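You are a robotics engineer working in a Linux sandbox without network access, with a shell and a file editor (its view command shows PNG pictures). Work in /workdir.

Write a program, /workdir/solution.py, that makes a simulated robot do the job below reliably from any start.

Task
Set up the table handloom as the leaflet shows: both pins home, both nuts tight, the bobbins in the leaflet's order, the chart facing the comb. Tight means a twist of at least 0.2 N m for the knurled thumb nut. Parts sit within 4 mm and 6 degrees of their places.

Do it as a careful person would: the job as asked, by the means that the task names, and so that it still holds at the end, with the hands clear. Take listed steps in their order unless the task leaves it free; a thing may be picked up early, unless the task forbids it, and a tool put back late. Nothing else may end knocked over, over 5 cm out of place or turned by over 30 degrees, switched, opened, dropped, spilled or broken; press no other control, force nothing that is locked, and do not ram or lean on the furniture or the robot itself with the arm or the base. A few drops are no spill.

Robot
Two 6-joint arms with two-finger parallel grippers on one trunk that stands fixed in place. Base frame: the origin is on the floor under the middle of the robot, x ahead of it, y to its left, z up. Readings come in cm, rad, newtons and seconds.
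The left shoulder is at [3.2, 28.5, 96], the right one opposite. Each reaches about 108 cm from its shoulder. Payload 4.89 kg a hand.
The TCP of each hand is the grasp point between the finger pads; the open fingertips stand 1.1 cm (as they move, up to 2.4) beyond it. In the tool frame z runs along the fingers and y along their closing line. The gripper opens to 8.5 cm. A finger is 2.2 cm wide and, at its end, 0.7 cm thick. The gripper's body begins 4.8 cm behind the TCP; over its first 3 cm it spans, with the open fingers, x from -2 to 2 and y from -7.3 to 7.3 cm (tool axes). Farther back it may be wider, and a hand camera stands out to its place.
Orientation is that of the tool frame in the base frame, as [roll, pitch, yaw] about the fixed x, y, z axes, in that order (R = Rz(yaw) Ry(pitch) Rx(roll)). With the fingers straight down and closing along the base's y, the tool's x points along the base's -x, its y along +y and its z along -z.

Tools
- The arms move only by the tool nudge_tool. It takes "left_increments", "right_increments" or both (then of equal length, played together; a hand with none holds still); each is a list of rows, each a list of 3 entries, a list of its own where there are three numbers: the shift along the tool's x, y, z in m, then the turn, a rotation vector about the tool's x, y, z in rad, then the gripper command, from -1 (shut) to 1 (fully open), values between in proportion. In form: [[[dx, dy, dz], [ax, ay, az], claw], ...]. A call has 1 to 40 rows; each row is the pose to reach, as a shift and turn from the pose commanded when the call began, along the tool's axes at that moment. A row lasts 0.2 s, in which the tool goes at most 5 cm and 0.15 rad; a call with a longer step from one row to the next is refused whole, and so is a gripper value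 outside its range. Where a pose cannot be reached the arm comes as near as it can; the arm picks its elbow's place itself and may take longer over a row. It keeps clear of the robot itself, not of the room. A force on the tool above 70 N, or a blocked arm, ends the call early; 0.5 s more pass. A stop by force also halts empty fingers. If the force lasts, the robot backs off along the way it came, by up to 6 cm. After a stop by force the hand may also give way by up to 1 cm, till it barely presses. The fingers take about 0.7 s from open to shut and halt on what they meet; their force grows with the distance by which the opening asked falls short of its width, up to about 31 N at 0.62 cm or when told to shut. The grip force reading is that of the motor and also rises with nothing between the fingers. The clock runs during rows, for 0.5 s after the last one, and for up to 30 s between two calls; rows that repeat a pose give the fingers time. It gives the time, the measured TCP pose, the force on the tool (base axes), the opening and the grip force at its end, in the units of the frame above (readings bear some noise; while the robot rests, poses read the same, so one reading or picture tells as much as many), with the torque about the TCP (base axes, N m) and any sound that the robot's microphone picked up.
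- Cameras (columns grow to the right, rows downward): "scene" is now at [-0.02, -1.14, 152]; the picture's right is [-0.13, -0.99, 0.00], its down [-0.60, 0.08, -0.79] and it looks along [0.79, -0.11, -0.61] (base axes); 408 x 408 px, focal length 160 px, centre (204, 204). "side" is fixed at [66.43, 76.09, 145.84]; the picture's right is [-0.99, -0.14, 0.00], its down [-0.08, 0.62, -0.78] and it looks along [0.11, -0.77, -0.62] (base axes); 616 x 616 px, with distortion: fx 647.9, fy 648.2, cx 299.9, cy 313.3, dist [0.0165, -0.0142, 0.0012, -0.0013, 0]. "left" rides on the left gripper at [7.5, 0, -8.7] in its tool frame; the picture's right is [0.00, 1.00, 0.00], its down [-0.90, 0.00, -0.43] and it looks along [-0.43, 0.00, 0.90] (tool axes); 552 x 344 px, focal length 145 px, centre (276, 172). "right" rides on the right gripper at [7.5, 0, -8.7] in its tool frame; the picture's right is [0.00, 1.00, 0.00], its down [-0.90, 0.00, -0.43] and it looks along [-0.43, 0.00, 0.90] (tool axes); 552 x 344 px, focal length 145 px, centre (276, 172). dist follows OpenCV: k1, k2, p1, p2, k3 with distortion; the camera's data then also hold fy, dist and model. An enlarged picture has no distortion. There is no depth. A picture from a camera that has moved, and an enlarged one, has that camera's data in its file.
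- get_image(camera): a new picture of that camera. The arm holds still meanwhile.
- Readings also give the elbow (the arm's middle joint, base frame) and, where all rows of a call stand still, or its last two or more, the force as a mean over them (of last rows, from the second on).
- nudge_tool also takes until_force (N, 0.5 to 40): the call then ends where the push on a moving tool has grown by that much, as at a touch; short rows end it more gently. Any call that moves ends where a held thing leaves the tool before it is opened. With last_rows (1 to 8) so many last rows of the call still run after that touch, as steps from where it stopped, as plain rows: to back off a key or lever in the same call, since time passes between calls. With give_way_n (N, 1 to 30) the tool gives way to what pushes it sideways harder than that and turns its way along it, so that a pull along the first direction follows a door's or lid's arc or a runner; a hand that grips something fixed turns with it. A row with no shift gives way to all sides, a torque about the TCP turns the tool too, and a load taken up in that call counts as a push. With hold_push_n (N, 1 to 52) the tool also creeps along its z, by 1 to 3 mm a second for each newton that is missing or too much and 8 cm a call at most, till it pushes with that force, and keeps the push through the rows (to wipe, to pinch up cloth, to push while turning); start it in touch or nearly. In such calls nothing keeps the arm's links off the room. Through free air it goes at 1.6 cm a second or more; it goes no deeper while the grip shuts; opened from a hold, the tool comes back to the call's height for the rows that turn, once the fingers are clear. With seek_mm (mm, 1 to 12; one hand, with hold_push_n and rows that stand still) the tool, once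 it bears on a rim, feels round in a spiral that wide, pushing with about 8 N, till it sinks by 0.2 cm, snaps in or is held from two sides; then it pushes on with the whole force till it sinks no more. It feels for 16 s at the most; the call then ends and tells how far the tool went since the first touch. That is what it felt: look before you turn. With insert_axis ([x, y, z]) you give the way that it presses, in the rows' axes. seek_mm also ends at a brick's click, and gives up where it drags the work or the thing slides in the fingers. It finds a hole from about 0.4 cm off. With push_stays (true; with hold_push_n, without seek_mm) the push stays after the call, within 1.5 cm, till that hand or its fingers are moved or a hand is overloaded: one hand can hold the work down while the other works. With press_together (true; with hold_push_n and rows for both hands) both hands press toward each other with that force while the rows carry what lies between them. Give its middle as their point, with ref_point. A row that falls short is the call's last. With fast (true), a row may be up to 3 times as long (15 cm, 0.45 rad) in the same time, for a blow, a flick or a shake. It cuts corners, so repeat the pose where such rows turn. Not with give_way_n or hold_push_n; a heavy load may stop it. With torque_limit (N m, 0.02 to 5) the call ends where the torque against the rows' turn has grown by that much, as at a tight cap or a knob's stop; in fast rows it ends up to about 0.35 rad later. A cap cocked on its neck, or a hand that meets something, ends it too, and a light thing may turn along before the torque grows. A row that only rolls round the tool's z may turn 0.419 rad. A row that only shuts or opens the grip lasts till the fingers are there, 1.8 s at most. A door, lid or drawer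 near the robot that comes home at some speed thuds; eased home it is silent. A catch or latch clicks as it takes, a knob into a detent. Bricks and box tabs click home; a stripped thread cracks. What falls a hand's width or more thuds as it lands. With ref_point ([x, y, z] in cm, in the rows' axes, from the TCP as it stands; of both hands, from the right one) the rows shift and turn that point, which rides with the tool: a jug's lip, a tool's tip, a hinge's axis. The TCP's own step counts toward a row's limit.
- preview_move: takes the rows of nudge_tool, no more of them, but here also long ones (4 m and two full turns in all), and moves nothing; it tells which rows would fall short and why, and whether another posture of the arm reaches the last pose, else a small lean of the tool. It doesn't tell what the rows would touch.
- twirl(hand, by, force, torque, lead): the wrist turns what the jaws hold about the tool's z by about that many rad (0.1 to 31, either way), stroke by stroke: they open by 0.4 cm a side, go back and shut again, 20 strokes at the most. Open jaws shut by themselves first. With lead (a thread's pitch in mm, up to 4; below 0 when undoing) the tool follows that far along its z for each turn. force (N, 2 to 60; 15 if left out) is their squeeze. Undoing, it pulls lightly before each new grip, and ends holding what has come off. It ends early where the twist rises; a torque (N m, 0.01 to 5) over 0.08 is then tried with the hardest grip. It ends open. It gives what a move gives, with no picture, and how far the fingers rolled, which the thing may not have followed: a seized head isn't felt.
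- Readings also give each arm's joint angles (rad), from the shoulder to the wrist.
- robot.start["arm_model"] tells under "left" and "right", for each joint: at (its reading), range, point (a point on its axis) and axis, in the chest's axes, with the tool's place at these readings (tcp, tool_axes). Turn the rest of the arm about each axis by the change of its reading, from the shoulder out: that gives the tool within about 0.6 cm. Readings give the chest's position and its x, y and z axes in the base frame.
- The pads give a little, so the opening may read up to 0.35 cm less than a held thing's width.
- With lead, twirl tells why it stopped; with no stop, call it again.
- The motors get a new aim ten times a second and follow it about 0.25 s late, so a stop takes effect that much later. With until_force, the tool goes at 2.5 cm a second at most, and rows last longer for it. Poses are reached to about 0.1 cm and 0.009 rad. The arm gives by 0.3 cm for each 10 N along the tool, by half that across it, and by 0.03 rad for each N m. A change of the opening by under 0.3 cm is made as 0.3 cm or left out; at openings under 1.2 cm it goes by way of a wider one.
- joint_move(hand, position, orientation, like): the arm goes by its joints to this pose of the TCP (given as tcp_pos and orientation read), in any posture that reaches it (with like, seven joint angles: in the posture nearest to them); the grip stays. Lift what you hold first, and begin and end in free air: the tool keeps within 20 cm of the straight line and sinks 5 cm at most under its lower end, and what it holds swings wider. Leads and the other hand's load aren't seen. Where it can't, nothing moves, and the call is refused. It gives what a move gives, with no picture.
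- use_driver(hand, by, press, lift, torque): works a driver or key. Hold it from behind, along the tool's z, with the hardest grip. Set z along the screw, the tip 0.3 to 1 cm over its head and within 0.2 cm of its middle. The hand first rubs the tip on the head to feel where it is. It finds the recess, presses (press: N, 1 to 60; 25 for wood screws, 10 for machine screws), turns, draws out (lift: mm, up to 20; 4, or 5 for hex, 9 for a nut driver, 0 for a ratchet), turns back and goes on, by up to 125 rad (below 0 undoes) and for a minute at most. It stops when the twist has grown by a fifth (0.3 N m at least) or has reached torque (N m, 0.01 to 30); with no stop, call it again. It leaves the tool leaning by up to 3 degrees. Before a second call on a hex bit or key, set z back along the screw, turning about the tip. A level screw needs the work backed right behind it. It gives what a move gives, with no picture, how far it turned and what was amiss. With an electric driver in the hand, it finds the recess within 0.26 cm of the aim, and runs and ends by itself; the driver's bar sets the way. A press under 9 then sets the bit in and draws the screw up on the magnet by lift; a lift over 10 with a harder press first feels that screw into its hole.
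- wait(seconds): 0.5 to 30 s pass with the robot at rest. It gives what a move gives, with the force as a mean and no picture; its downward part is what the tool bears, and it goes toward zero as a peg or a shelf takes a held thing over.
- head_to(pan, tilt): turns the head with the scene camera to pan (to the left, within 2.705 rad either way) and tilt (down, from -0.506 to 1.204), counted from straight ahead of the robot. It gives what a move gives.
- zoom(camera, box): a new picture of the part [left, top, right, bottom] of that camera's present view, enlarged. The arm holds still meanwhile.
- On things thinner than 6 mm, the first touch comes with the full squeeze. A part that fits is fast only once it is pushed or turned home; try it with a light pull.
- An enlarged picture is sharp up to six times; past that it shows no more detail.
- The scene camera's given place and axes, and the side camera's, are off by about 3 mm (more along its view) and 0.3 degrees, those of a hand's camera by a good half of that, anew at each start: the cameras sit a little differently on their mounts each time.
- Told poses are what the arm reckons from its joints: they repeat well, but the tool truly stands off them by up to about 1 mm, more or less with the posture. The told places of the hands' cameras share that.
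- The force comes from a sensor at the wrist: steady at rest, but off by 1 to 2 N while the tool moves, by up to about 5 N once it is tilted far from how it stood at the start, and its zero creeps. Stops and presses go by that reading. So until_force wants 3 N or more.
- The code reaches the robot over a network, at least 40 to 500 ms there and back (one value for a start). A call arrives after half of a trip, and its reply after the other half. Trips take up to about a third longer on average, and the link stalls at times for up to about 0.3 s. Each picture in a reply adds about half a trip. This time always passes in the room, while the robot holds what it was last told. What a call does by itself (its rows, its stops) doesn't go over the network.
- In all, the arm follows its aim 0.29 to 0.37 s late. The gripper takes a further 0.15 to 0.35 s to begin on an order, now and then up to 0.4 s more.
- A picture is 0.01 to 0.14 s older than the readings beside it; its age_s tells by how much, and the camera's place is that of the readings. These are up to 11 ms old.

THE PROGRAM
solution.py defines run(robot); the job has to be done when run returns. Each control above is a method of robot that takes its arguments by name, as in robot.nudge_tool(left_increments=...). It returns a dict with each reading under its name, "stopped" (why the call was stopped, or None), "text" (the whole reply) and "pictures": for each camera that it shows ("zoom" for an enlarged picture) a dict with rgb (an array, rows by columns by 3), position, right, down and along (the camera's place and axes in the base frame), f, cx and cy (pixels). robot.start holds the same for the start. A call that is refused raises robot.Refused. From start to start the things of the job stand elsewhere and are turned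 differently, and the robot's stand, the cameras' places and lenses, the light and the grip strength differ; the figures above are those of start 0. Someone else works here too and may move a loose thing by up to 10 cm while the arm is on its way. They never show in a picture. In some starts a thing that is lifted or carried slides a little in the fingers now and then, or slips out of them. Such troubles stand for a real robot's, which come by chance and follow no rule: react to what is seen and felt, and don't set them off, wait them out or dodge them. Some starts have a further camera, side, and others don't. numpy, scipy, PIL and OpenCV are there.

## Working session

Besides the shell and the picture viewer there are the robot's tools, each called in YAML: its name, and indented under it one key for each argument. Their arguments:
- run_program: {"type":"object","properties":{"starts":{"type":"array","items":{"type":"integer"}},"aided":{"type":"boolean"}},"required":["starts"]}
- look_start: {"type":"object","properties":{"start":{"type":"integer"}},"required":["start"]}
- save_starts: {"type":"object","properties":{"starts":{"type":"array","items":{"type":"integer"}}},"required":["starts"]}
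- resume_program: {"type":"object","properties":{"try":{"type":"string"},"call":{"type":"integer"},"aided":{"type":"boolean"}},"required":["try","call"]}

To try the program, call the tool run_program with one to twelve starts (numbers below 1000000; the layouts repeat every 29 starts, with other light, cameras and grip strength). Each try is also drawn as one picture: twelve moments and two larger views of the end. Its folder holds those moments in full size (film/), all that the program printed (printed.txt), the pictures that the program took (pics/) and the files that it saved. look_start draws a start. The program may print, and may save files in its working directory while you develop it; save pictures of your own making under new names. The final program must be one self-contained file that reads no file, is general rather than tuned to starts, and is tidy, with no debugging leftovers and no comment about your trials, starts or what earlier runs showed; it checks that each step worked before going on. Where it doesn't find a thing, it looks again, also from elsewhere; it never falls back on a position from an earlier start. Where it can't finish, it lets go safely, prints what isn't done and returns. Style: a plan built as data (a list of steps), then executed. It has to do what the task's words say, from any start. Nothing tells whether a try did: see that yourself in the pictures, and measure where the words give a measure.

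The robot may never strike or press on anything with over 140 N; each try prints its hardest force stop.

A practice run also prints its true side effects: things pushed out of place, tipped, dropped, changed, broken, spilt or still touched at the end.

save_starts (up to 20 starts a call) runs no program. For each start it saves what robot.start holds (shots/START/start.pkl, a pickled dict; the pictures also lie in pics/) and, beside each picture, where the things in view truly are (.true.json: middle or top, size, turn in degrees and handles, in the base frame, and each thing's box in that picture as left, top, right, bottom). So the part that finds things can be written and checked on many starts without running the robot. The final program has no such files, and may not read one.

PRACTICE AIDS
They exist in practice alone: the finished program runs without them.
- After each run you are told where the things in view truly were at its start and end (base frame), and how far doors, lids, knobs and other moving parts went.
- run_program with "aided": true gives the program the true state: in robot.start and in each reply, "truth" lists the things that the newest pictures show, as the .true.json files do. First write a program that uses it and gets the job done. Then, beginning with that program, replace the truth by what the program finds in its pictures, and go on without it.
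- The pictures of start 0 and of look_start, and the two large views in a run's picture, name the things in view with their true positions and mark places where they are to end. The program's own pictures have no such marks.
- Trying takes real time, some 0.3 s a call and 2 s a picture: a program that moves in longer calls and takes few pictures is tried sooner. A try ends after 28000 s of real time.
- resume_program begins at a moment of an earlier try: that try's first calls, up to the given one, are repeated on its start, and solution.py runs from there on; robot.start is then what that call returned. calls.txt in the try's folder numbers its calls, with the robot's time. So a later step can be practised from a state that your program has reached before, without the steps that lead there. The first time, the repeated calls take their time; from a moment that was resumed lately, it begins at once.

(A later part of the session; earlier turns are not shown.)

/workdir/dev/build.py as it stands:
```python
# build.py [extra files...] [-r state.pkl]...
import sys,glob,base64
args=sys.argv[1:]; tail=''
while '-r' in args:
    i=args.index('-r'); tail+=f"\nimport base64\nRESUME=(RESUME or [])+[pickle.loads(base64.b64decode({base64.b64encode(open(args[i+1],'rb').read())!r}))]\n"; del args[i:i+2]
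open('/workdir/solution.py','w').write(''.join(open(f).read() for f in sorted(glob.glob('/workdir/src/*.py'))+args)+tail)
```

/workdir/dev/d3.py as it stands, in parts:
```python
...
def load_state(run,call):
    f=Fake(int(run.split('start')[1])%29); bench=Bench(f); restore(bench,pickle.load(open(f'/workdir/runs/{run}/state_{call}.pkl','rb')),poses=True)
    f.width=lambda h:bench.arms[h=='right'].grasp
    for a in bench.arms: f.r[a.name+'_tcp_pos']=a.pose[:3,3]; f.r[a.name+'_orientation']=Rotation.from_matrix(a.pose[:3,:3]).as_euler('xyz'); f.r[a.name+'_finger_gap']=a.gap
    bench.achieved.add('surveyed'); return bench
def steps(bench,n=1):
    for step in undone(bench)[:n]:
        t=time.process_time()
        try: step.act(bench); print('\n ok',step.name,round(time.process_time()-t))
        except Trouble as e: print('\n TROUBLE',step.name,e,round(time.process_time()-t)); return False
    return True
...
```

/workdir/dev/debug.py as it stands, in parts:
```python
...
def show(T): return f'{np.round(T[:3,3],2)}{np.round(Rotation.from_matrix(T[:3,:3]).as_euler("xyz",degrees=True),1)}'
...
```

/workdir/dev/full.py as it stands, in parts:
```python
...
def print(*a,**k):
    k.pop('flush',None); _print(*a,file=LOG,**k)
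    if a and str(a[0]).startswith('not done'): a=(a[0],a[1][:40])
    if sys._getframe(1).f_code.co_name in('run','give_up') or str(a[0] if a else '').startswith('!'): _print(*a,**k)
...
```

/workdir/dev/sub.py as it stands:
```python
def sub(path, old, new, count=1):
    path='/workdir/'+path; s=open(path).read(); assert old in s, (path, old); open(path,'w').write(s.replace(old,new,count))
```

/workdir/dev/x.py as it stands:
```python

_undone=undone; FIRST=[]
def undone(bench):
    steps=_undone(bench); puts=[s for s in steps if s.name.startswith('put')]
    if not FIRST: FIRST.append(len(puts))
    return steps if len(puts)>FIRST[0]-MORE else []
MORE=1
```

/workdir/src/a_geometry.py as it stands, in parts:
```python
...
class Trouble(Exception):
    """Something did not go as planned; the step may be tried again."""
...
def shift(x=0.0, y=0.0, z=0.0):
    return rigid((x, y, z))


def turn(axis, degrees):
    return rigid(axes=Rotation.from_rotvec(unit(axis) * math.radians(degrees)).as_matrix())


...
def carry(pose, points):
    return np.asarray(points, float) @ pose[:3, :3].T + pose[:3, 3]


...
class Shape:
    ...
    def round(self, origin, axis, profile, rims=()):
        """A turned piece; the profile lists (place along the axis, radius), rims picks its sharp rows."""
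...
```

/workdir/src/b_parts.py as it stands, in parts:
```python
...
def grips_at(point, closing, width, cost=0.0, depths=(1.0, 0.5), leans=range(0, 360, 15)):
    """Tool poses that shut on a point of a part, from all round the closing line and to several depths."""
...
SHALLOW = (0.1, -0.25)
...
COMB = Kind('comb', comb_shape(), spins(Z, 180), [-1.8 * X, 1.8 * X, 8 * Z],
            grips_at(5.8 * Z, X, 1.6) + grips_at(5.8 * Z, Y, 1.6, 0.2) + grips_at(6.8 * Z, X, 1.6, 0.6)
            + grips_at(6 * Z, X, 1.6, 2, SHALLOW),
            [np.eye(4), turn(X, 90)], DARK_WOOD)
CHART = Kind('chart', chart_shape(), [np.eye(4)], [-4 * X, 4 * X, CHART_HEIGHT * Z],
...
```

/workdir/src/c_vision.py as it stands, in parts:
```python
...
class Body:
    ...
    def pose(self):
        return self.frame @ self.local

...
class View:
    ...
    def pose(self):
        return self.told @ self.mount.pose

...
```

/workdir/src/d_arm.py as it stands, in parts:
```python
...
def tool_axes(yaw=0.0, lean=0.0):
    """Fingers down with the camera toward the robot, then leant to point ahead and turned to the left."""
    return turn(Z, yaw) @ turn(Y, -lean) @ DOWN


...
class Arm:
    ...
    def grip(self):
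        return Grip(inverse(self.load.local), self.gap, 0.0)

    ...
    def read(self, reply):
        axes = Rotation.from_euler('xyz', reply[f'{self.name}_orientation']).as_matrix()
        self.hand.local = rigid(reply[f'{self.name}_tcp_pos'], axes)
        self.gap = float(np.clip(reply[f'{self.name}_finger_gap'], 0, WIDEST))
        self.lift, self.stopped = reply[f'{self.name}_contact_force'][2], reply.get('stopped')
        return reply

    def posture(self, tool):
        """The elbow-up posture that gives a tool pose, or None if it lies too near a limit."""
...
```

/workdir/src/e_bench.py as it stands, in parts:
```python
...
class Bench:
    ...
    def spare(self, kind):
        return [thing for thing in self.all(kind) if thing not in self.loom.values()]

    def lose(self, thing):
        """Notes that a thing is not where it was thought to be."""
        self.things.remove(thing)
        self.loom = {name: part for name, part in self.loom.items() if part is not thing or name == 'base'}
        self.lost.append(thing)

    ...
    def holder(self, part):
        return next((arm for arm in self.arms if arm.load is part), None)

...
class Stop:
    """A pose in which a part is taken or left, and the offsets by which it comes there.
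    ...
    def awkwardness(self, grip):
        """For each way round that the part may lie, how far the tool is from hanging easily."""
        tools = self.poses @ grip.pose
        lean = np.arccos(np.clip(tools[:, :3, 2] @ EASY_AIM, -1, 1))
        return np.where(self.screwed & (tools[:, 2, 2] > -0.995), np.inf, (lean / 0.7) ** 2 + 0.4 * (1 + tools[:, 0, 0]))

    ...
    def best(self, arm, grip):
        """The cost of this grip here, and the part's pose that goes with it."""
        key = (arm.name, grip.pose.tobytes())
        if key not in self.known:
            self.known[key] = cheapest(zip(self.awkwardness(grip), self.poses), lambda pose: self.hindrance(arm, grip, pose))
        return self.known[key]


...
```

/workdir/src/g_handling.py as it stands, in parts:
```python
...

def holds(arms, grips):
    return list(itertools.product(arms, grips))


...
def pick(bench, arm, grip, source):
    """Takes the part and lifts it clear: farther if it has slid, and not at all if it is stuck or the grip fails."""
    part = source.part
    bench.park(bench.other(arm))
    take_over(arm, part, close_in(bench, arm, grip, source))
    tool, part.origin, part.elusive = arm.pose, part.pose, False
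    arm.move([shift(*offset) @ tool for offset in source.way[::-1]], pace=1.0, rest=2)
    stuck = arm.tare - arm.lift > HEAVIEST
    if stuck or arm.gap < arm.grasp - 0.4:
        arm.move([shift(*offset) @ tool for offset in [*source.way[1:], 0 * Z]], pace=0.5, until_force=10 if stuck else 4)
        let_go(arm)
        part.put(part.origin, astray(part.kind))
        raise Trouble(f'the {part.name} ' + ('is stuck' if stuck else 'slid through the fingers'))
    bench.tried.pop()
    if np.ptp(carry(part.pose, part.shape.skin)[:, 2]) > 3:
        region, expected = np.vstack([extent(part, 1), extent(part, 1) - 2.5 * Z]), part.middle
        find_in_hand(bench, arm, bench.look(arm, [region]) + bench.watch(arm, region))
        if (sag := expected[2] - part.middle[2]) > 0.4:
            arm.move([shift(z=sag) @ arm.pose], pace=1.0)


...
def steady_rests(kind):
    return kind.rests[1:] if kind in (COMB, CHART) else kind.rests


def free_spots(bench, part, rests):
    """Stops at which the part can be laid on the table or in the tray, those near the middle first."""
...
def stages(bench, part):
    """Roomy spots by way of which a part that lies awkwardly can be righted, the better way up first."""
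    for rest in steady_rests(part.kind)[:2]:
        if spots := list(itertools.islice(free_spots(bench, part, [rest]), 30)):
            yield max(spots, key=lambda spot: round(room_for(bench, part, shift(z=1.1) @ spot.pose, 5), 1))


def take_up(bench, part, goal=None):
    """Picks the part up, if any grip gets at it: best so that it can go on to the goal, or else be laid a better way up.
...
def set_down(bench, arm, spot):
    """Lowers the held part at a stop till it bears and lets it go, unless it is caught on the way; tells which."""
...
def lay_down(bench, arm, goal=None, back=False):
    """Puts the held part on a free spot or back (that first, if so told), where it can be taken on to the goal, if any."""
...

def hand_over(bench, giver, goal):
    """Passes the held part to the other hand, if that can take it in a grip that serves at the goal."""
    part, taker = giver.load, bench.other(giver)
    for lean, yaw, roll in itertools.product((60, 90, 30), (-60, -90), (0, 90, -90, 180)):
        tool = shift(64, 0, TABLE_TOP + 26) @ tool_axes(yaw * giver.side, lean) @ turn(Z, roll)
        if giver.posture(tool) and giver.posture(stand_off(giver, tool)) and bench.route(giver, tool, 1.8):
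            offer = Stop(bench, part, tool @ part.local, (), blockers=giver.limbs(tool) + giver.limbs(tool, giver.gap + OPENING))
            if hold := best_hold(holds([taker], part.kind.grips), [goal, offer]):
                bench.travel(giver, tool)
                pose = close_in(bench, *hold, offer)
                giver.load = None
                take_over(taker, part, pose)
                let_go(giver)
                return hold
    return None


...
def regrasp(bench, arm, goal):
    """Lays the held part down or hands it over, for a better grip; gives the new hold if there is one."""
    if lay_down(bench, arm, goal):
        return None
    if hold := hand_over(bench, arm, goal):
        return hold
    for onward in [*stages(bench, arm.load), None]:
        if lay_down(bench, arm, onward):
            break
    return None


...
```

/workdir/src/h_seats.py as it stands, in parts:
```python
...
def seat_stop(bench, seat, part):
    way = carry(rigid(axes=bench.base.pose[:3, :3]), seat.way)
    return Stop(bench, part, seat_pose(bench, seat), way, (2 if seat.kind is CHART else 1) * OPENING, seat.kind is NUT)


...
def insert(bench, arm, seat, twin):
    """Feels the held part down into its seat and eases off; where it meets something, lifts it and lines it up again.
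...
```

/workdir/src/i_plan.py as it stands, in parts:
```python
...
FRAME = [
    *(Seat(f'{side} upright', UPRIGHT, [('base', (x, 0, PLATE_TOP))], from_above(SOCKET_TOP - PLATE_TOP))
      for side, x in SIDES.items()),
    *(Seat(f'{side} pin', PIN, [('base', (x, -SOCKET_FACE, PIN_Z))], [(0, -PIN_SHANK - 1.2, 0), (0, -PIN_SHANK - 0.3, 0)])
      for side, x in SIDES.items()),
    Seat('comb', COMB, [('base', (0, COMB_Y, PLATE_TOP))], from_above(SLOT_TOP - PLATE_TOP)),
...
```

View /workdir/runs/035_start422/film/02_292s.png

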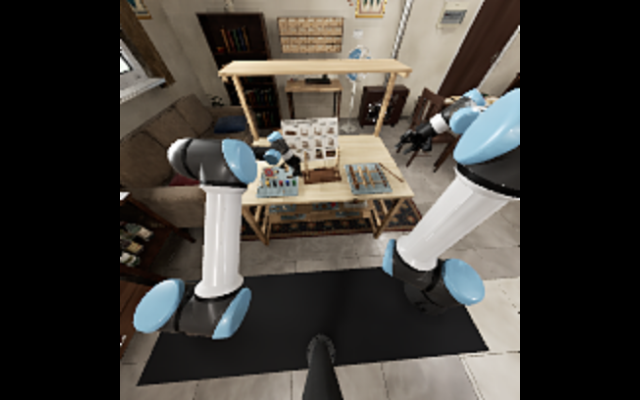

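```bash
cd /workdir; grep -c "stopped in row" runs/03[1-3]_*/log.txt | head -40 | tr '\n' ' '; echo; grep -h "stopped in row [1-4] " runs/03[1-3]_*/log.txt | cut -c1-170 | head -40
```

```text
runs/031_start400/log.txt:6 runs/031_start401/log.txt:2 runs/031_start402/log.txt:2 runs/031_start403/log.txt:4 runs/031_start404/log.txt:4 runs/031_start405/log.txt:1 runs/031_start406/log.txt:4 runs/031_start407/log.txt:3 runs/031_start408/log.txt:3 runs/031_start409/log.txt:3 runs/031_start410/log.txt:3 runs/031_start411/log.txt:4 runs/032_start412/log.txt:3 runs/032_start413/log.txt:19 runs/032_start414/log.txt:4 runs/032_start415/log.txt:5 runs/032_start416/log.txt:3 runs/032_start417/log.txt:4 runs/032_start418/log.txt:3 runs/032_start419/log.txt:2 runs/032_start420/log.txt:3 runs/032_start421/log.txt:1 runs/033_start422/log.txt:0 runs/033_start423/log.txt:1 runs/033_start424/log.txt:0 runs/033_start425/log.txt:0 runs/033_start426/log.txt:1 runs/033_start427/log.txt:4 runs/033_start428/log.txt:0 runs/033_start429/log.txt:0 runs/033_start430/log.txt:0 runs/033_start431/log.txt:0 
  t558.6 left -> [78.87  3.57 83.76][-179.7    1.1   90.8] err[ 0.02 -0.    0.79] F[-0.5, 0.6, 0.8] gap0.4 stopped in row 3 (left hand): the force on the tool changed by 
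  t619.8 left -> [78.68  3.7  83.69][179.9   1.2  90.3] err[ 0.01 -0.01  0.84] F[-0.5, 0.5, 1.2] gap0.4 stopped in row 3 (left hand): the force on the tool changed by as 
```

```bash
cd /workdir; cp -r src bak/src_037; cat > /tmp/e1.py <<'EOF'
import sys
sys.argv=['x']
exec(open('/workdir/dev/d3.py').read())
bench=load_state('035_start422',19)
part=bench.spare(COMB)[0]; seat=FRAME[4]; goal=seat_stop(bench,seat,part)
print(take_up(bench,part,goal)); arm=bench.holder(part)
spots=list(itertools.islice(free_spots(bench,part,steady_rests(COMB)),300))
for short in (0,.3,.6,1.2):
    g=arm.grip._replace(pose=arm.grip.pose@shift(z=-short))
    t=time.process_time(); print(short,sum(s.best(arm,g)[0]<math.inf for s in spots),round(time.process_time()-t,1))
EOF
python3 dev/build.py dev/debug.py dev/full.py >/dev/null; cat dev/base.py | head; OMP_NUM_THREADS=1 python3 /tmp/e1.py 2>&1 | tail -12
```

```text
import sys,glob,os
sys.path.insert(0,'/workdir/dev')
for _f in sorted(glob.glob('/workdir/src/*.py'))+['/workdir/dev/debug.py']: exec(compile(open(_f).read(),_f,'exec'),globals())
from geo import hcat,vcat,save,ortho
def small(a,s): return cv2.resize(a,None,fx=s,fy=s,interpolation=cv2.INTER_AREA)
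class Replay:
    def __init__(s,f): s.start,s.log=pickle.load(open(f,'rb')); s.i=0
    def __getattr__(s,name):
        def call(**k):
            n,_,r=s.log[s.i]; s.i+=1; assert n==name,(n,name,s.i)
  pick comb left w1.6 cost0.2 open1.4 [78.22  8.11 78.13][179.7  22.2  85.2]
None
0 0 0.1
0.3 0 0.1
0.6 0 0.1
1.2 0 0.1
```

```bash
cd /workdir; cat >> /tmp/e1.py <<'EOF'
print(len(spots)); print('part',show(part.pose))
for s in spots[:16:1]:
    print(show(s.pose),[ (show(p@arm.grip.pose), bool(arm.posture(p@arm.grip.pose))) for p in s.poses])
EOF
OMP_NUM_THREADS=1 python3 /tmp/e1.py 2>&1 | tail -18 | cut -c1-220; grep -n "def ways_to_lie" -A22 src/c_vision.py
```

```text
183
part [78.65 13.3  80.61][-177.9  -82.2  -96.7]
[70.    4.18 74.8 ][90.  0.  0.] [('[71.22 -0.92 74.8 ][-90.   0. 120.]', False), ('[68.78 -0.92 74.8 ][90.  0. 60.]', False)]
[70.   -4.18 74.8 ][ 90.   0. 180.] [('[68.78  0.92 74.8 ][-90.   0. -60.]', False), ('[71.22  0.92 74.8 ][  90.    0. -120.]', False)]
[67.    4.18 74.8 ][90.  0.  0.] [('[68.22 -0.92 74.8 ][-90.   0. 120.]', False), ('[65.78 -0.92 74.8 ][90.  0. 60.]', False)]
[64.05  2.95 74.8 ][90.  0. 45.] [('[68.51  0.21 74.8 ][-90.   0. 165.]', False), ('[66.79 -1.51 74.8 ][ 90.   0. 105.]', False)]
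[62.82  0.   74.8 ][90.  0. 90.] [('[67.92  1.22 74.8 ][ -90.    0. -150.]', False), ('[67.92 -1.22 74.8 ][ 90.   0. 150.]', False)]
[64.05 -2.95 74.8 ][ 90.  -0. 135.] [('[66.79  1.51 74.8 ][ -90.    0. -105.]', False), ('[68.51 -0.21 74.8 ][  90.    0. -165.]', False)]
[67.   -4.18 74.8 ][ 90.   0. 180.] [('[65.78  0.92 74.8 ][-90.   0. -60.]', False), ('[68.22  0.92 74.8 ][  90.    0. -120.]', False)]
[69.95 -2.95 74.8 ][  90.    0. -135.] [('[65.49 -0.21 74.8 ][-90.   0. -15.]', False), ('[67.21  1.51 74.8 ][ 90.   0. -75.]', False)]
[71.18 -0.   74.8 ][ 90.   0. -90.] [('[66.08 -1.22 74.8 ][-90.   0.  30.]', False), ('[66.08  1.22 74.8 ][ 90.   0. -30.]', True)]
[69.95  2.95 74.8 ][ 90.   0. -45.] [('[67.21 -1.51 74.8 ][-90.   0.  75.]', False), ('[65.49  0.21 74.8 ][90.  0. 15.]', False)]
[70.    1.17 74.8 ][90.  0.  0.] [('[71.22 -3.92 74.8 ][-90.   0. 120.]', False), ('[68.78 -3.92 74.8 ][90.  0. 60.]', False)]
[70.   -7.18 74.8 ][ 90.   0. 180.] [('[68.78 -2.08 74.8 ][-90.   0. -60.]', False), ('[71.22 -2.08 74.8 ][  90.    0. -120.]', False)]
[70.    7.18 74.8 ][90.  0.  0.] [('[71.22  2.08 74.8 ][-90.   0. 120.]', False), ('[68.78  2.08 74.8 ][90.  0. 60.]', False)]
[70.   -1.17 74.8 ][ 90.   0. 180.] [('[68.78  3.92 74.8 ][-90.   0. -60.]', False), ('[71.22  3.92 74.8 ][  90.    0. -120.]', False)]
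[67.    1.17 74.8 ][90.  0.  0.] [('[68.22 -3.92 74.8 ][-90.   0. 120.]', False), ('[65.78 -3.92 74.8 ][90.  0. 60.]', False)]
[64.05 -0.05 74.8 ][90.  0. 45.] [('[68.51 -2.79 74.8 ][-90.   0. 165.]', False), ('[66.79 -4.51 74.8 ][ 90.   0. 105.]', False)]
283:def ways_to_lie(kind, rests, yaws, step):
284-    """The poses that differ by more than step, each with the thing's middle over the origin and its foot at zero."""
285-    poses, marks = [], np.full((1, len(kind.keys), 3), 1e3)
286-    keys = np.array([carry(twin, kind.keys) for twin in kind.twins])
287-    for rest in rests:
288-        rest = shift(*-carry(rest, kind.shape.middle)[:2], -carry(rest, kind.shape.skin)[:, 2].min()) @ rest
289-        for pose in (turn(Z, yaw) @ rest for yaw in yaws):
290-            if np.linalg.norm(carry(pose, keys)[:, None] - marks, axis=-1).max(-1).min() > step:
291-                poses.append(pose)
292-                marks = np.vstack([marks, carry(pose, keys[:1])])
293-    return poses
294-
295-
296-def ways_to_sprawl(kind, step):
297-    """As ways_to_lie, but for a thing that has come down on others: rolled anyhow round its length, and sloping."""
298-    lying = swing(np.eye(3)[np.argmax(kind.shape.high - kind.shape.low)], X)
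299-    steepest, slope = 30 if kind in (UPRIGHT, RAIL) else 80, min(20, math.degrees(step / kind.shape.reach))
300-    slopes = sorted(np.arange(-(steepest // slope), steepest / slope) * slope, key=abs)
301-    rests = ways_to_lie(kind, [turn(Y, pitch) @ roll @ lying for pitch in slopes for roll in spins(X, 30)], [0], step / 2)
302-    return [pose for rest in rests for pose in ways_to_lie(kind, [rest], range(0, 360, 2), step)]
303-
304-
305-def likely_poses(kind, poses, low, high, step, views, known, count):
```

```bash
cd /workdir; cat > /tmp/p.py <<'EOF'
import sys; sys.path.insert(0,'/workdir/dev')
from sub import sub
sub('src/g_handling.py','''def hand_over(bench, giver, goal):''','''def tip_out(bench, arm):
    """Lets go of a part that the hand cannot set down squarely, aslant and just over a free spot, to find its own rest."""
    part = arm.load
    slants = [turn(X, roll) @ tool_axes(lean=lean) @ part.local for roll in (-25, 25) for lean in range(-45, 46, 15)]
    for slant in sorted((slant for slant in slants if height(part, slant) < 9), key=functools.partial(height, part))[:4]:
        for spot in itertools.islice(free_spots(bench, part, [slant]), 100):
            spot = Stop(bench, part, shift(z=1) @ spot.pose)
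            if spot.best(arm, arm.grip)[0] < 1 + spot.awkwardness(arm.grip).min() < 3 and set_down(bench, arm, spot):
                part.origin = None
                bench.lose(part)
                return


def hand_over(bench, giver, goal):''')
sub('src/g_handling.py','''    for onward in [*stages(bench, arm.load), None]:
        if lay_down(bench, arm, onward):
            break
    return None
''','''    if any(lay_down(bench, arm, onward) for onward in stages(bench, arm.load)):
        return None
    name = arm.load.name
    tip_out(bench, arm)
    raise Trouble(f'the {name} lay too awkwardly for a good grip')
''')
sub('src/g_handling.py','''    if np.ptp(carry(part.pose, part.shape.skin)[:, 2]) > 3:''','''    if height(part, part.pose) > 3:''')
sub('src/g_handling.py','''def holds(arms, grips):''','''def height(part, pose):
    return np.ptp(carry(pose, part.shape.skin)[:, 2])


def holds(arms, grips):''')
EOF
python3 /tmp/p.py; grep -n "height" src/*.py | grep -v "^src/a_" | cut -c1-150; OMP_NUM_THREADS=1 python3 dev/d3.py 035_start422 19 2>&1 | tail | cut -c1-220
```

```text
src/b_parts.py:127:        inner, wall, height = sizes[name]
src/b_parts.py:128:        add_pocket(shape, x, y, inner, wall, TRAY_FLOOR, TRAY_FLOOR + height)
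src/c_vision.py:61:        """Lets the expected pose of a loose thing follow it along the table, at the same height and tilt."""
src/c_vision.py:267:        self.height, self.layers = len(layers[0]), np.vstack(layers)
src/c_vision.py:279:        rows = np.clip(scale * y + cy, 0, self.height - 1) + np.float32(self.height * layer[:, None])
src/c_vision.py:311:    heights = np.linspace(low[2], high[2], 1 + round((high[2] - low[2]) / 0.7))
src/c_vision.py:314:        places = np.stack(np.meshgrid(xs, ys, heights), -1).reshape(-1, 3)
src/f_survey.py:116:        low, high = (np.clip(corner, TABLE_LOW, TABLE_HIGH) + height * Z for corner, height in ((low, foot), (high, top)))
src/f_survey.py:202:    for flip in [np.eye(4)] + [half_turn(Y, height * Z) for height in (CHART_HEIGHT / 2, PRINT_MIDDLE)]:
src/g_handling.py:12:def height(part, pose):
src/g_handling.py:97:    if height(part, part.pose) > 3:
src/g_handling.py:227:    for slant in sorted((slant for slant in slants if height(part, slant) < 9), key=functools.partial(height, part))[:4]:
src/h_seats.py:210:    height = (inverse(seat_pose(bench, seat)) @ nut.pose)[2, 3]
src/h_seats.py:211:    arm.move([shift(z=height) @ home], pace=0.5, until_force=5)
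src/h_seats.py:213:        arm.move([shift(z=max(height, 0.1)) @ home @ turn(Z, -SWEEP)])
src/h_seats.py:215:        height -= rolled * THREAD_LEAD / (20 * math.pi)
src/h_seats.py:220:    nut.put(seat_pose(bench, seat) @ shift(z=max(height, 0)), ON_LOOM, bench.base, np.zeros(3))
src/h_seats.py:223:    if height > IN_PLACE:
  pick comb left w1.6 cost0.2 open1.4 [78.22  8.11 78.13][179.7  22.2  85.2]
  lay_down left False;  hand_over left False;  lay_down left False;
 TROUBLE put the comb in place the comb lay too awkwardly for a good grip 13
```

```bash
cd /workdir; cat > /tmp/p.py <<'EOF'
import sys; sys.path.insert(0,'/workdir/dev')
from sub import sub
sub('src/g_handling.py','''    for slant in sorted((slant for slant in slants if height(part, slant) < 9), key=functools.partial(height, part))[:4]:
        for spot in itertools.islice(free_spots(bench, part, [slant]), 100):
            spot = Stop(bench, part, shift(z=1) @ spot.pose)
            if spot.best(arm, arm.grip)[0] < 1 + spot.awkwardness(arm.grip).min() < 3 and set_down(bench, arm, spot):
                part.origin = None
                bench.lose(part)
                return
''','''    slants = sorted((slant for slant in slants if tallness(part, slant) < 9), key=functools.partial(tallness, part))
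    spots = (Stop(bench, part, shift(z=1) @ spot.pose)
             for slant in slants[:4] for spot in itertools.islice(free_spots(bench, part, [slant]), 100))
    spots = (spot for spot in spots if spot.best(arm, arm.grip)[0] < 2.5)
    if any(set_down(bench, arm, spot) for spot in itertools.islice(spots, 3)):
        bench.lose(part)
''')
sub('src/g_handling.py','def height(part, pose)','def tallness(part, pose)')
sub('src/g_handling.py','if height(part, part.pose) > 3','if tallness(part, part.pose) > 3')
EOF
python3 /tmp/p.py; cat > /tmp/e1.py <<'EOF'
import sys
sys.argv=['x']
exec(open('/workdir/dev/d3.py').read())
_sd=set_down
def set_down(bench,arm,spot):
    p=spot.best(arm,arm.grip)[1]; print(' set_down',show(p),show(p@arm.grip.pose)); return _sd(bench,arm,spot)
steps(load_state('035_start422',19))
EOF
OMP_NUM_THREADS=1 python3 /tmp/e1.py 2>&1 | tail | cut -c1-220; cat dev/full.py; cat dev/build.py; ls runs/033_start422/state* runs/033_start425/state*
```

```text
  pick comb left w1.6 cost0.2 open1.4 [78.22  8.11 78.13][179.7  22.2  85.2]
  lay_down left False;  hand_over left False;  lay_down left False; set_down [70.    4.18 76.76][-90. -65. 180.] [69.49 -0.92 77.86][151.7  26.9  76.3]

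 TROUBLE put the comb in place the comb lay too awkwardly for a good grip 13

import sys
LOG=open('log.txt','w',buffering=1); _print=print; RESUME=None; SKIP=()
def print(*a,**k):
    k.pop('flush',None); _print(*a,file=LOG,**k)
    if a and str(a[0]).startswith('not done'): a=(a[0],a[1][:40])
    if sys._getframe(1).f_code.co_name in('run','give_up') or str(a[0] if a else '').startswith('!'): _print(*a,**k)
NOW=[0]
_read=Arm.read
def _rd(self,reply): NOW[0]=reply.get('time_s',NOW[0]); return _read(self,reply)
Arm.read=_rd
_twirl=Arm.twirl
def _tw(self,*a):
    r=_twirl(self,*a); print(f'  t{NOW[0]} twirl {r:.2f} {show(self.pose)} gap{self.gap} {self.stopped or ""}'); return r
Arm.twirl=_tw
_bi2=Bench.__init__
def _bi3(self,robot):
    _bi2(self,robot)
    if RESUME: restore(self,min(RESUME,key=lambda s:sum(gap_between(a.pose,d['pose'])[0] for a,d in zip(self.arms,s['arms']))))
Bench.__init__=_bi3
_lose=Bench.lose
def _ls(self,t): print(f'! lost {t.name} {t.support:.2f}/{t.shown:.1f} at {t.middle}'); _lose(self,t)
Bench.lose=_ls
def _tell(name):
    f=globals()[name]
    def g(*a,**k):
        print(f' > {name} t{NOW[0]}',*[x.name for x in a if isinstance(x,(Arm,Body,Seat))]); return f(*a,**k)
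    globals()[name]=g
for _n in('slide','make_room','lay_down','hand_over','find_in_hand','close_in','line_up','set_down'): _tell(_n)
_pick=pick
def pick(bench,arm,grip,source):
    try: _pick(bench,arm,grip,source)
    finally: print(f'  weight {source.part.name} {arm.tare-arm.lift:.1f}')
LASTV=[0]; _ov=overview
def overview(*a): LASTV[0]=_ov(*a); return LASTV[0]
def _quiet(name):
    f=globals()[name]
    def g(bench,*a):
        q=QUIET[0]; QUIET[0]=1; part=a[1] if name=='is_seated' else a[0].load; p=part.pose.copy(); S=[]; global adjust; old=adjust
        def adjust(*x,**k): r=old(*x,**k); S.append(round(part.support,2)); LASTF[:]=[x[2],r]; return r
        try: r=f(bench,*a)
        finally: QUIET[0]=q; adjust=old
        print(f'  {name} {part.name} {r} support {part.support:.2f} moved {part.middle-carry(p,part.shape.middle)} {gap_between(p,part.pose)[1]:.1f}deg',np.array(S if len(S)<9 else [S[0],max(S)]))
        if name=='find_in_hand' and len(a)==2: adjust([],[part],a[1],bench.things,(0.04,)) if 0 else PIC(bench,part,a[1])
        return r
    globals()[name]=g
LASTF=[]
def PIC(bench,part,views):
    _count[0]+=1; r=[s for v in views for s in [Sighting(v,part,bench.things)] if len(s.points) and not s.match(0.04)]; print(f'  pic{_count[0]}')
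    ims=[overlay(v,r) for v in views[:6]]; h=max(i.shape[0] for i in ims)
    cv2.imwrite(f'fit{_count[0]:03d}.jpg',np.hstack([np.pad(i,((0,h-i.shape[0]),(0,3),(0,0))) for i in ims])[...,::-1],[cv2.IMWRITE_JPEG_QUALITY,85])
_quiet('is_seated'); _quiet('find_in_hand')
_bo=Bench.back_out
def _bo2(self,arm): print('! back out',arm.name,show(arm.pose)); _bo(self,arm)
Bench.back_out=_bo2
def _wrap(step):
    def act(bench):
        n=bench.robot.n; print(f'== {step.name} call {n} t{NOW[0]} cpu{time.process_time():.0f}')
        pickle.dump(snapshot(bench),open(f'state_{n}.pkl','wb')); QUIET[0]=step is _PLAN[1]
        try: step.act(bench)
        except Trouble: _print(f'[call {n}-{bench.robot.n} t{NOW[0]:.0f}]',end=' '); raise
        except Exception: traceback.print_exc(file=sys.stdout); traceback.print_exc(file=LOG); raise
        finally:
            if step is _PLAN[0] or QUIET[0]: print('  mounts',*[show(a.camera.mount.pose) for a in bench.arms])
            if QUIET[0]:
                print('  stock',' '.join(f'{t.name[:4]}{t.support:.2f}/{t.shown:.1f}' for t in bench.things),'missing',missing(bench))
                cv2.imwrite(f'stock_{n}.jpg',np.vstack([np.pad(i,((0,2),(0,max(0,1700-i.shape[1])),(0,0)))[:,:1700] for i in [overlay(v,[s for t in bench.things for s in [Sighting(v,t,bench.things)] if len(s.points) and not s.match(0.08)]) for v in LASTV[0]]])[...,::-1],[cv2.IMWRITE_JPEG_QUALITY,85])
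    return step._replace(act=act,is_done=lambda b:step.is_done(b) or any(s in step.name for s in SKIP))
_PLAN=PLAN; PLAN=[_wrap(s) for s in PLAN]
_run=run
def run(robot):
    robot=Counted(robot); _run(robot); pickle.dump(snapshot(BENCH[0]),open(f'state_{robot.n}.pkl','wb')); print(f'end call {robot.n} t{NOW[0]} cpu{time.process_time():.0f}')
# build.py [extra files...] [-r state.pkl]...
import sys,glob,base64
args=sys.argv[1:]; tail=''
while '-r' in args:
    i=args.index('-r'); tail+=f"\nimport base64\nRESUME=(RESUME or [])+[pickle.loads(base64.b64decode({base64.b64encode(open(args[i+1],'rb').read())!r}))]\n"; del args[i:i+2]
open('/workdir/solution.py','w').write(''.join(open(f).read() for f in sorted(glob.glob('/workdir/src/*.py'))+args)+tail)
runs/033_start422/state_0.pkl
runs/033_start422/state_108.pkl
runs/033_start422/state_139.pkl
runs/033_start422/state_152.pkl
runs/033_start422/state_180.pkl
runs/033_start422/state_208.pkl
runs/033_start422/state_23.pkl
runs/033_start422/state_236.pkl
runs/033_start422/state_280.pkl
runs/033_start422/state_308.pkl
runs/033_start422/state_338.pkl
runs/033_start422/state_35.pkl
runs/033_start422/state_57.pkl
runs/033_start422/state_6.pkl
runs/033_start422/state_77.pkl
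runs/033_start425/state_0.pkl
runs/033_start425/state_108.pkl
runs/033_start425/state_133.pkl
runs/033_start425/state_189.pkl
runs/033_start425/state_245.pkl
runs/033_start425/state_27.pkl
runs/033_start425/state_301.pkl
runs/033_start425/state_357.pkl
runs/033_start425/state_39.pkl
runs/033_start425/state_413.pkl
runs/033_start425/state_471.pkl
runs/033_start425/state_52.pkl
runs/033_start425/state_6.pkl
```

```bash
cd /workdir; sed -i 's/^MORE=1/MORE=2/' dev/x.py; python3 dev/build.py dev/debug.py dev/full.py dev/x.py -r runs/033_start422/state_152.pkl -r runs/033_start425/state_52.pkl; python3 -c "import ast;ast.parse(open('solution.py').read())"; ls -d runs/033_start42[25]
```

```text
runs/033_start422
runs/033_start425
```

resume_program:
  try: "033_start422"
  call: 152

```text
start 422: the program ran to its end; ended at 531 s after 194 calls; force stops 0; side effects: none; picture: runs/038_start422/film.png
truly, at the start (base frame, cm): loom base middle [86.7, -8.9, 76.6], turned -94.0 degrees; locking pin middle [68.0, 30.0, 75.4], turned 0.0 degrees; loom upright middle [90.5, 19.0, 85.7], turned -90.0 degrees; locking pin middle [68.0, 16.5, 75.4], turned 0.0 degrees; loom upright middle [90.5, 32.0, 85.7], turned -90.0 degrees; warp beam middle [78.1, -35.7, 76.7], turned 1.0 degrees; warp beam middle [78.2, -40.7, 76.7], turned 1.0 degrees; head rail middle [78.0, -29.7, 77.4], turned 1.0 degrees; heddle rod middle [78.3, -49.2, 76.1], turned 1.0 degrees; red wool bobbin middle [74.3, 21.3, 76.4], turned -90.0 degrees; blue wool bobbin middle [74.3, 16.9, 76.4], turned -90.0 degrees; yellow wool bobbin middle [74.3, 30.1, 76.4], turned -90.0 degrees; cream wool bobbin middle [74.3, 34.5, 76.4], turned -90.0 degrees; green wool bobbin middle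 [74.3, 12.5, 76.4], turned -90.0 degrees; black wool bobbin middle [74.3, 25.7, 76.4], turned -90.0 degrees; carpet chart middle [82.0, 29.5, 79.6], turned -90.0 degrees
truly, at the end (base frame, cm): loom base middle [82.2, -6.9, 76.6], turned -85.0 degrees; locking pin middle [82.1, -17.4, 77.3], turned -86.0 degrees; loom upright middle [81.3, 3.5, 86.9], turned -85.0 degrees; locking pin middle [80.4, 3.4, 77.3], turned -85.0 degrees; loom upright middle [83.0, -17.4, 86.9], turned -85.0 degrees; warp beam middle [78.1, -35.7, 76.7], turned 1.0 degrees; warp beam middle [78.2, -40.7, 76.7], turned 1.0 degrees; head rail middle [78.0, -29.7, 77.4], turned 1.0 degrees; heddle rod middle [78.3, -49.2, 76.1], turned 1.0 degrees; red wool bobbin middle [74.3, 21.3, 76.4], turned -90.0 degrees; blue wool bobbin middle [74.3, 16.9, 76.4], turned -90.0 degrees; yellow wool bobbin middle [74.3, 30.1, 76.4], turned -90.0 degrees; cream wool bobbin middle [74.3, 34.5, 76.4], turned -90.0 degrees; green wool bobbin middle [74.3, 12.5, 76.4], turned -90.0 degrees; black wool bobbin middle [74.3, 25.7, 76.4], turned -90.0 degrees; carpet chart middle [87.8, -6.5, 80.8], turned -85.0 degrees
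! lost comb 0.76/6.2 at [78.37 13.11 87.93]
! lost comb 0.73/5.7 at [70.    0.   76.75]
[call 19-34 t297] put the comb in place: the comb lay too awkwardly for a good grip
[call 50-59 t330] put the comb in place: the fingers missed the comb
! lost comb 0.73/6.6 at [71.87 -1.05 75.  ]
[call 75-84 t363] put the comb in place: the fingers missed the comb
! lost comb 0.71/6.6 at [72.19 -1.1  75.03]
[call 100-120 t420] put the comb in place: the fingers met something on the way to the comb
! lost comb 0.72/6.8 at [70.22 -0.02 74.82]
the loom is set up
end call 194 t531.2 cpu120
```

resume_program:
  try: "033_start425"
  call: 52

```text
start 425: the program ran to its end; ended at 293 s after 89 calls; force stops 0; side effects: none; picture: runs/039_start425/film.png
truly, at the start (base frame, cm): loom base middle [85.3, -1.6, 76.6], turned -90.0 degrees; locking pin middle [74.3, 34.9, 75.4], turned -3.0 degrees; loom upright middle [96.3, 22.9, 85.7], turned -93.0 degrees; locking pin middle [73.7, 21.4, 75.4], turned -3.0 degrees; loom upright middle [96.9, 35.8, 85.7], turned -93.0 degrees; warp beam middle [85.6, -27.7, 76.7], turned -1.0 degrees; warp beam middle [85.5, -32.7, 76.7], turned -1.0 degrees; head rail middle [85.7, -21.7, 77.4], turned -1.0 degrees; heddle rod middle [82.1, -48.1, 74.9], turned -177.0 degrees; red wool bobbin middle [80.2, 25.9, 76.4], turned -93.0 degrees; blue wool bobbin middle [80.0, 21.5, 76.4], turned -93.0 degrees; yellow wool bobbin middle [80.6, 34.7, 76.4], turned -93.0 degrees; cream wool bobbin middle [80.8, 39.1, 76.4], turned -93.0 degrees; green wool bobbin middle [79.8, 17.1, 76.4], turned -93.0 degrees; black wool bobbin middle [80.4, 30.3, 76.4], turned -93.0 degrees; carpet chart middle [88.3, 33.7, 79.6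], turned -93.0 degrees
truly, at the end (base frame, cm): loom base middle [83.4, -0.9, 76.6], turned -89.0 degrees; locking pin middle [74.3, 34.9, 75.4], turned -3.0 degrees; loom upright middle [83.5, -11.4, 86.9], turned -89.0 degrees; locking pin middle [72.8, 21.6, 75.3], turned 10.0 degrees; loom upright middle [83.3, 9.6, 86.9], turned -89.0 degrees; warp beam middle [85.6, -27.7, 76.7], turned -1.0 degrees; warp beam middle [85.5, -32.7, 76.7], turned -1.0 degrees; head rail middle [85.7, -21.7, 77.4], turned -1.0 degrees; heddle rod middle [82.1, -48.1, 74.9], turned -177.0 degrees; red wool bobbin middle [80.2, 25.9, 76.4], turned -93.0 degrees; blue wool bobbin middle [80.1, 21.5, 76.4], turned -92.0 degrees; yellow wool bobbin middle [80.6, 34.7, 76.4], turned -93.0 degrees; cream wool bobbin middle [80.8, 39.1, 76.4], turned -93.0 degrees; green wool bobbin middle [77.1, 21.3, 75.7], turned -142.0 degrees; black wool bobbin middle [80.4, 30.3, 76.4], turned -93.0 degrees; carpet chart middle [88.3, 33.7, 79.6], turned -93.0 degrees
! lost upright 0.56/7.1 at [88.08 11.68 97.16]
! lost bobbin 0.15/7.9 at [79.59 16.67 76.41]
the loom is set up
end call 89 t290.5 cpu163
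```

```bash
cd /workdir; dev/L 038_start422 "== put the comb" 75 190 | grep -v "^  stock\|mounts" | tail -62
```

```text
! lost comb 0.73/5.7 at [70.    0.   76.75]
put the comb in place: the comb lay too awkwardly for a good grip
== find the parts and read the leaflet call 34 t297.3 cpu93
== put the comb in place call 50 t304.9 cpu96
 > close_in t314.1 left
  fit3 comb 0.47/2.1 d[-0.13 -0.04  0.22][ 4.5 20.   0.5]
  t324.1 left -> [71.2  -3.   77.76][-174.9    3.1 -101.2] err[ 0.07 -0.09 -0.03] F[0.0, 0.2, 0.0] gap3.04 
  weight comb -0.2
put the comb in place: the fingers missed the comb
== find the parts and read the leaflet call 59 t330.4 cpu99
! lost comb 0.73/6.6 at [71.87 -1.05 75.  ]
== put the comb in place call 75 t338.3 cpu101
 > close_in t345.8 left
  fit4 comb 0.71/2.1 d[ 0.01 -0.16  0.03][1.1 0.5 0.7]
  t356.0 left -> [70.41 -3.01 77.25][153.4  -4.4  81.6] err[0.04 0.04 0.01] F[-0.2, -1.1, -1.0] gap2.99 
  weight comb 0.3
put the comb in place: the fingers missed the comb
== find the parts and read the leaflet call 84 t362.9 cpu103
! lost comb 0.71/6.6 at [72.19 -1.1  75.03]
== put the comb in place call 100 t370.6 cpu105
 > close_in t378.1 left
  fit5 comb 0.70/2.0 d[ 0.01  0.02 -0.09][ 0.1 -0.4  0. ]
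  t387.6 left -> [70.82 -2.22 77.11][-150.7   -9.2 -103.7] err[ 0.05  0.01 -0.03] F[0.1, -0.5, -0.1] gap2.2 
  weight comb 0.9
 > lay_down t391.5 left
 > set_down t391.5 left
  t397.5 left -> [70.   -1.13 77.17][-180.   -15.1  -90. ] err[0.06 0.03 0.09] F[0.1, -0.6, 3.6] gap1.57 
 > close_in t406.5 right
  fit6 comb 0.61/2.3 d[ 0.07  0.1  -0.09][-0.3 13.7 -0.7]
  t418.3 right -> [70.47 -3.6  76.56][-161.1  -43.    76.1] err[ 0.16 -0.48  0.5 ] F[-0.8, 0.7, -0.8] gap2.99 stopped in row 9 (right hand): the force on the tool changed by as much as was a
  weight comb 0.0
put the comb in place: the fingers met something on the way to the comb
== find the parts and read the leaflet call 120 t420.3 cpu109
! lost comb 0.72/6.8 at [70.22 -0.02 74.82]
== put the comb in place call 136 t429.3 cpu111
 > close_in t436.2 right
  fit7 comb 0.72/2.2 d[ 0.14  0.24 -0.04][ 0.1 -2.   0.2]
  t446.2 right -> [71.09 -2.29 77.26][162.6  14.  -94.8] err[ 0.02 -0.11  0.06] F[-0.2, 0.2, 0.4] gap3.04 
  weight comb 0.8
 > lay_down t450.1 right
 > set_down t450.1 right
  t455.6 right -> [70.   -2.62 77.28][180.   15.2 -90. ] err[0.08 0.02 0.14] F[-1.1, 0.6, 2.6] gap1.51 
 > close_in t459.5 right
  fit8 comb 0.72/2.2 d[-0.21  0.11 -0.22][-6.8 -0.3  2.2]
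  t473.9 right -> [69.92 -3.34 76.88][179.8 -38.2  92.3] err[-0.06  0.02  0.04] F[-0.6, 0.1, -0.2] gap2.87 
  weight comb 0.3
 > line_up t478.1 right comb
  fit9 base 0.58/7.5 d[ 0.02  0.01 -0.02][-0.1  0.  -0. ]; comb 0.53/5.7 d[-0.04 -0.03  0.22][ 0.9  0.7 -1.9]
 > find_in_hand t483.7 right
  find_in_hand comb None support 0.71 moved [-0.19  0.05  0.1 ] 9.0deg [0.53 0.71]
  fit10 base 0.58/7.4 d[-0.    0.02  0.01][-0. -0.  0.]; comb 0.72/4.1 d[ 0.01 -0.01  0.01][0.3 0.1 1. ]
 > find_in_hand t486.2 right
  find_in_hand comb None support 0.72 moved [ 0. -0. -0.] 0.0deg [0.72 0.72 0.72 0.35 0.3  0.38]
  t490.5 right -> [74.71 -7.31 83.18][-180.    47.8  176.8] err[0.04 0.04 0.14] F[-1.7, 0.7, 3.3] gap1.59 
  fit11 base 0.61/7.5 d[-0.01 -0.01 -0.03][-0.  0.  0.]; comb 0.67/4.4 d[-0.04 -0.03 -0.08][-0.3 -0.1 -0.1]
  is_seated comb True support 0.67 moved [-0.    0.    0.01] 0.1deg [0.67 0.67 0.41 0.41 0.34 0.46 0.48]
== put the chart in place call 171 t495.2 cpu117
 > close_in t500.5 left
  fit12 chart 0.77/1.2 d[ 0.01 -0.18 -0.  ][ 0.1 -0.   0.1]
  t511.9 left -> [81.98 29.52 83.36][-179.9   30.    90.1] err[-0.01  0.03  0.04] F[0.3, 1.0, 2.1] gap1.83 
 > find_in_hand t515.8 left
  find_in_hand chart None support 0.74 moved [-0.03  0.23 -0.09] 0.4deg [0.74 0.74 0.74 0.51 0.47 0.51 0.48]
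```

```bash
cd /workdir; cat > /tmp/p.py <<'EOF'
import sys; sys.path.insert(0,'/workdir/dev')
from sub import sub
sub('src/b_parts.py','''            + grips_at(6 * Z, X, 1.6, 2, SHALLOW),
''','''            + [grip for roll in (-65, -40, -20, 20, 40, 65) for grip in grips_at(5.8 * Z, carry(turn(Z, roll), X), 1.6, 0.6)]
            + grips_at(6 * Z, X, 1.6, 2, SHALLOW),
''')
EOF
python3 /tmp/p.py; cat > /tmp/e1.py <<'EOF'
import sys
sys.argv=['x']
exec(open('/workdir/dev/d3.py').read())
print([carry(turn(Z,r),X)[2] for r in (-65,20,40)])
for c in (50,75,100,136): print('call',c); steps(load_state('038_start422',c))
print('035'); steps(load_state('035_start422',19))
EOF
OMP_NUM_THREADS=1 python3 /tmp/e1.py 2>&1 | grep -v '^$' | cut -c1-200 & (OMP_NUM_THREADS=1 python3 dev/d4.py 'comb' 3 8 2>&1 | grep -v '^$' | tail -30 | cut -c1-160 > /tmp/d4.txt); wait; cat /tmp/d4.txt
```

```text
[np.float64(0.0), np.float64(0.0), np.float64(0.0)]
call 50
  pick comb left w1.6 cost2.3 open1.4 [70.45 -2.76 77.3 ][-154.3    2.5 -100.7]
  lay_down left True;  pick comb right w1.6 cost2.3 open1.4 [70.   -3.7  76.68][180. -45.  90.]
 ok put the comb in place 9
call 75
  pick comb left w1.6 cost2.3 open1.4 [70.37 -2.79 77.25][-152.8    3.4  -99.1]
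  lay_down left True;  pick comb right w1.6 cost2.3 open1.4 [70.   -3.7  76.68][-180.  -45.   90.]
 ok put the comb in place 9
call 100
  pick comb left w1.6 cost2.3 open0.6 [70.71 -2.92 77.24][-151.5    3.8  -96.5]
  lay_down left True;  pick comb right w1.6 cost2.3 open1.4 [70.   -3.7  76.68][180. -45.  90.]
 ok put the comb in place 9
call 136
  pick comb right w1.6 cost2.3 open1.4 [71.02 -2.53 77.27][160.5  13.7 -95.5]
  lay_down right True;  pick comb right w1.6 cost2.3 open1.4 [70.   -3.7  76.68][180. -45.  90.]
 ok put the comb in place 9
035
  pick comb left w1.6 cost0.2 open1.4 [78.22  8.11 78.13][179.7  22.2  85.2]
  lay_down left False;  hand_over left False;  lay_down left False;
 TROUBLE put the comb in place the comb lay too awkwardly for a good grip 22
  lay_down left True;  pick comb left w1.6 cost2.3 open1.4 [67.   -3.15 77.1 ][180. -30.  90.]
   ok 10
== comb 0 [87.31 19.34 75.42][  90.    0. -116.]
  pick nut left w2.6 cost0.6 open1.4 [88.12 24.57 77.87][180.   15.   55.3]
  lay_down left True;  pick nut left w2.6 cost0.3 open1.4 [86.73 11.56 77.66][-180.     0.   -94.7]
  lay_down left True;  pick bobbin left w2.4 cost0.0 open1.4 [73.72 20.96 77.77][-180.     0.  -139.7]
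  lay_down left True;  pick bobbin left w2.4 cost0.0 open1.4 [74.08 25.34 77.77][-180.     0.  -139.7]
  lay_down left True;
   TROUBLE no grip gets at the comb 27
== comb 6 [73.65 22.99 75.42][90.   0.  47.6]
  pick bobbin left w2.4 cost0.0 open1.4 [68.92 21.2  77.77][180.    0.  135.5]
  lay_down left True;  pick nut left w2.6 cost0.3 open1.4 [82.73 13.03 77.66][180.    0.  105.5]
  lay_down left True;  pick bobbin left w2.4 cost0.0 open1.4 [68.88 25.6  77.77][180.    0.  135.5]
  lay_down left True;  pick bobbin left w2.4 cost0.0 open1.4 [68.96 16.8  77.77][180.    0.  135.5]
  lay_down left True;  pick nut left w2.6 cost0.6 open1.4 [82.63 24.33 77.63][-180.    30.   -89.5]
  lay_down left True;
   TROUBLE no grip gets at the comb 37
== comb 6 [71.89 28.76 75.42][90.   0.   0.8]
  pick bobbin left w2.4 cost0.6 open1.4 [68.88 25.6  78.67][180.    0.  135.5]
  lay_down left True;  pick bobbin left w2.4 cost0.0 open1.4 [68.84 30.   77.77][180.    0.  135.5]
  lay_down left True;  pick bobbin left w2.4 cost0.0 open1.4 [68.92 21.2  77.77][-180.     0.  -149.5]
  lay_down left True;  pick comb left w1.6 cost0.3 open1.4 [71.98 22.96 77.33][180.    0.   90.8]
  lay_down left True;  pick comb left w1.6 cost2.3 open1.4 [64.   21.7  77.28][-180.  -45.  -90.]
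   ok 36
== comb 6 [76.3  23.25 75.42][ 90.   0. -56.]
  pick bobbin left w2.4 cost0.0 open1.4 [68.96 16.8  77.77][-180.     0.  -119.5]
  lay_down left True;  pick bobbin left w2.4 cost0.0 open1.4 [68.92 21.2  77.77][180.    0.  135.5]
  lay_down left True;  pick comb left w1.6 cost0.3 open1.4 [71.49 20.01 77.33][-180.   -0. -146.]
  lay_down left True;  pick comb left w1.6 cost2.3 open1.4 [61.38 12.38 77.28][180. -45.  45.]
   ok 23
```

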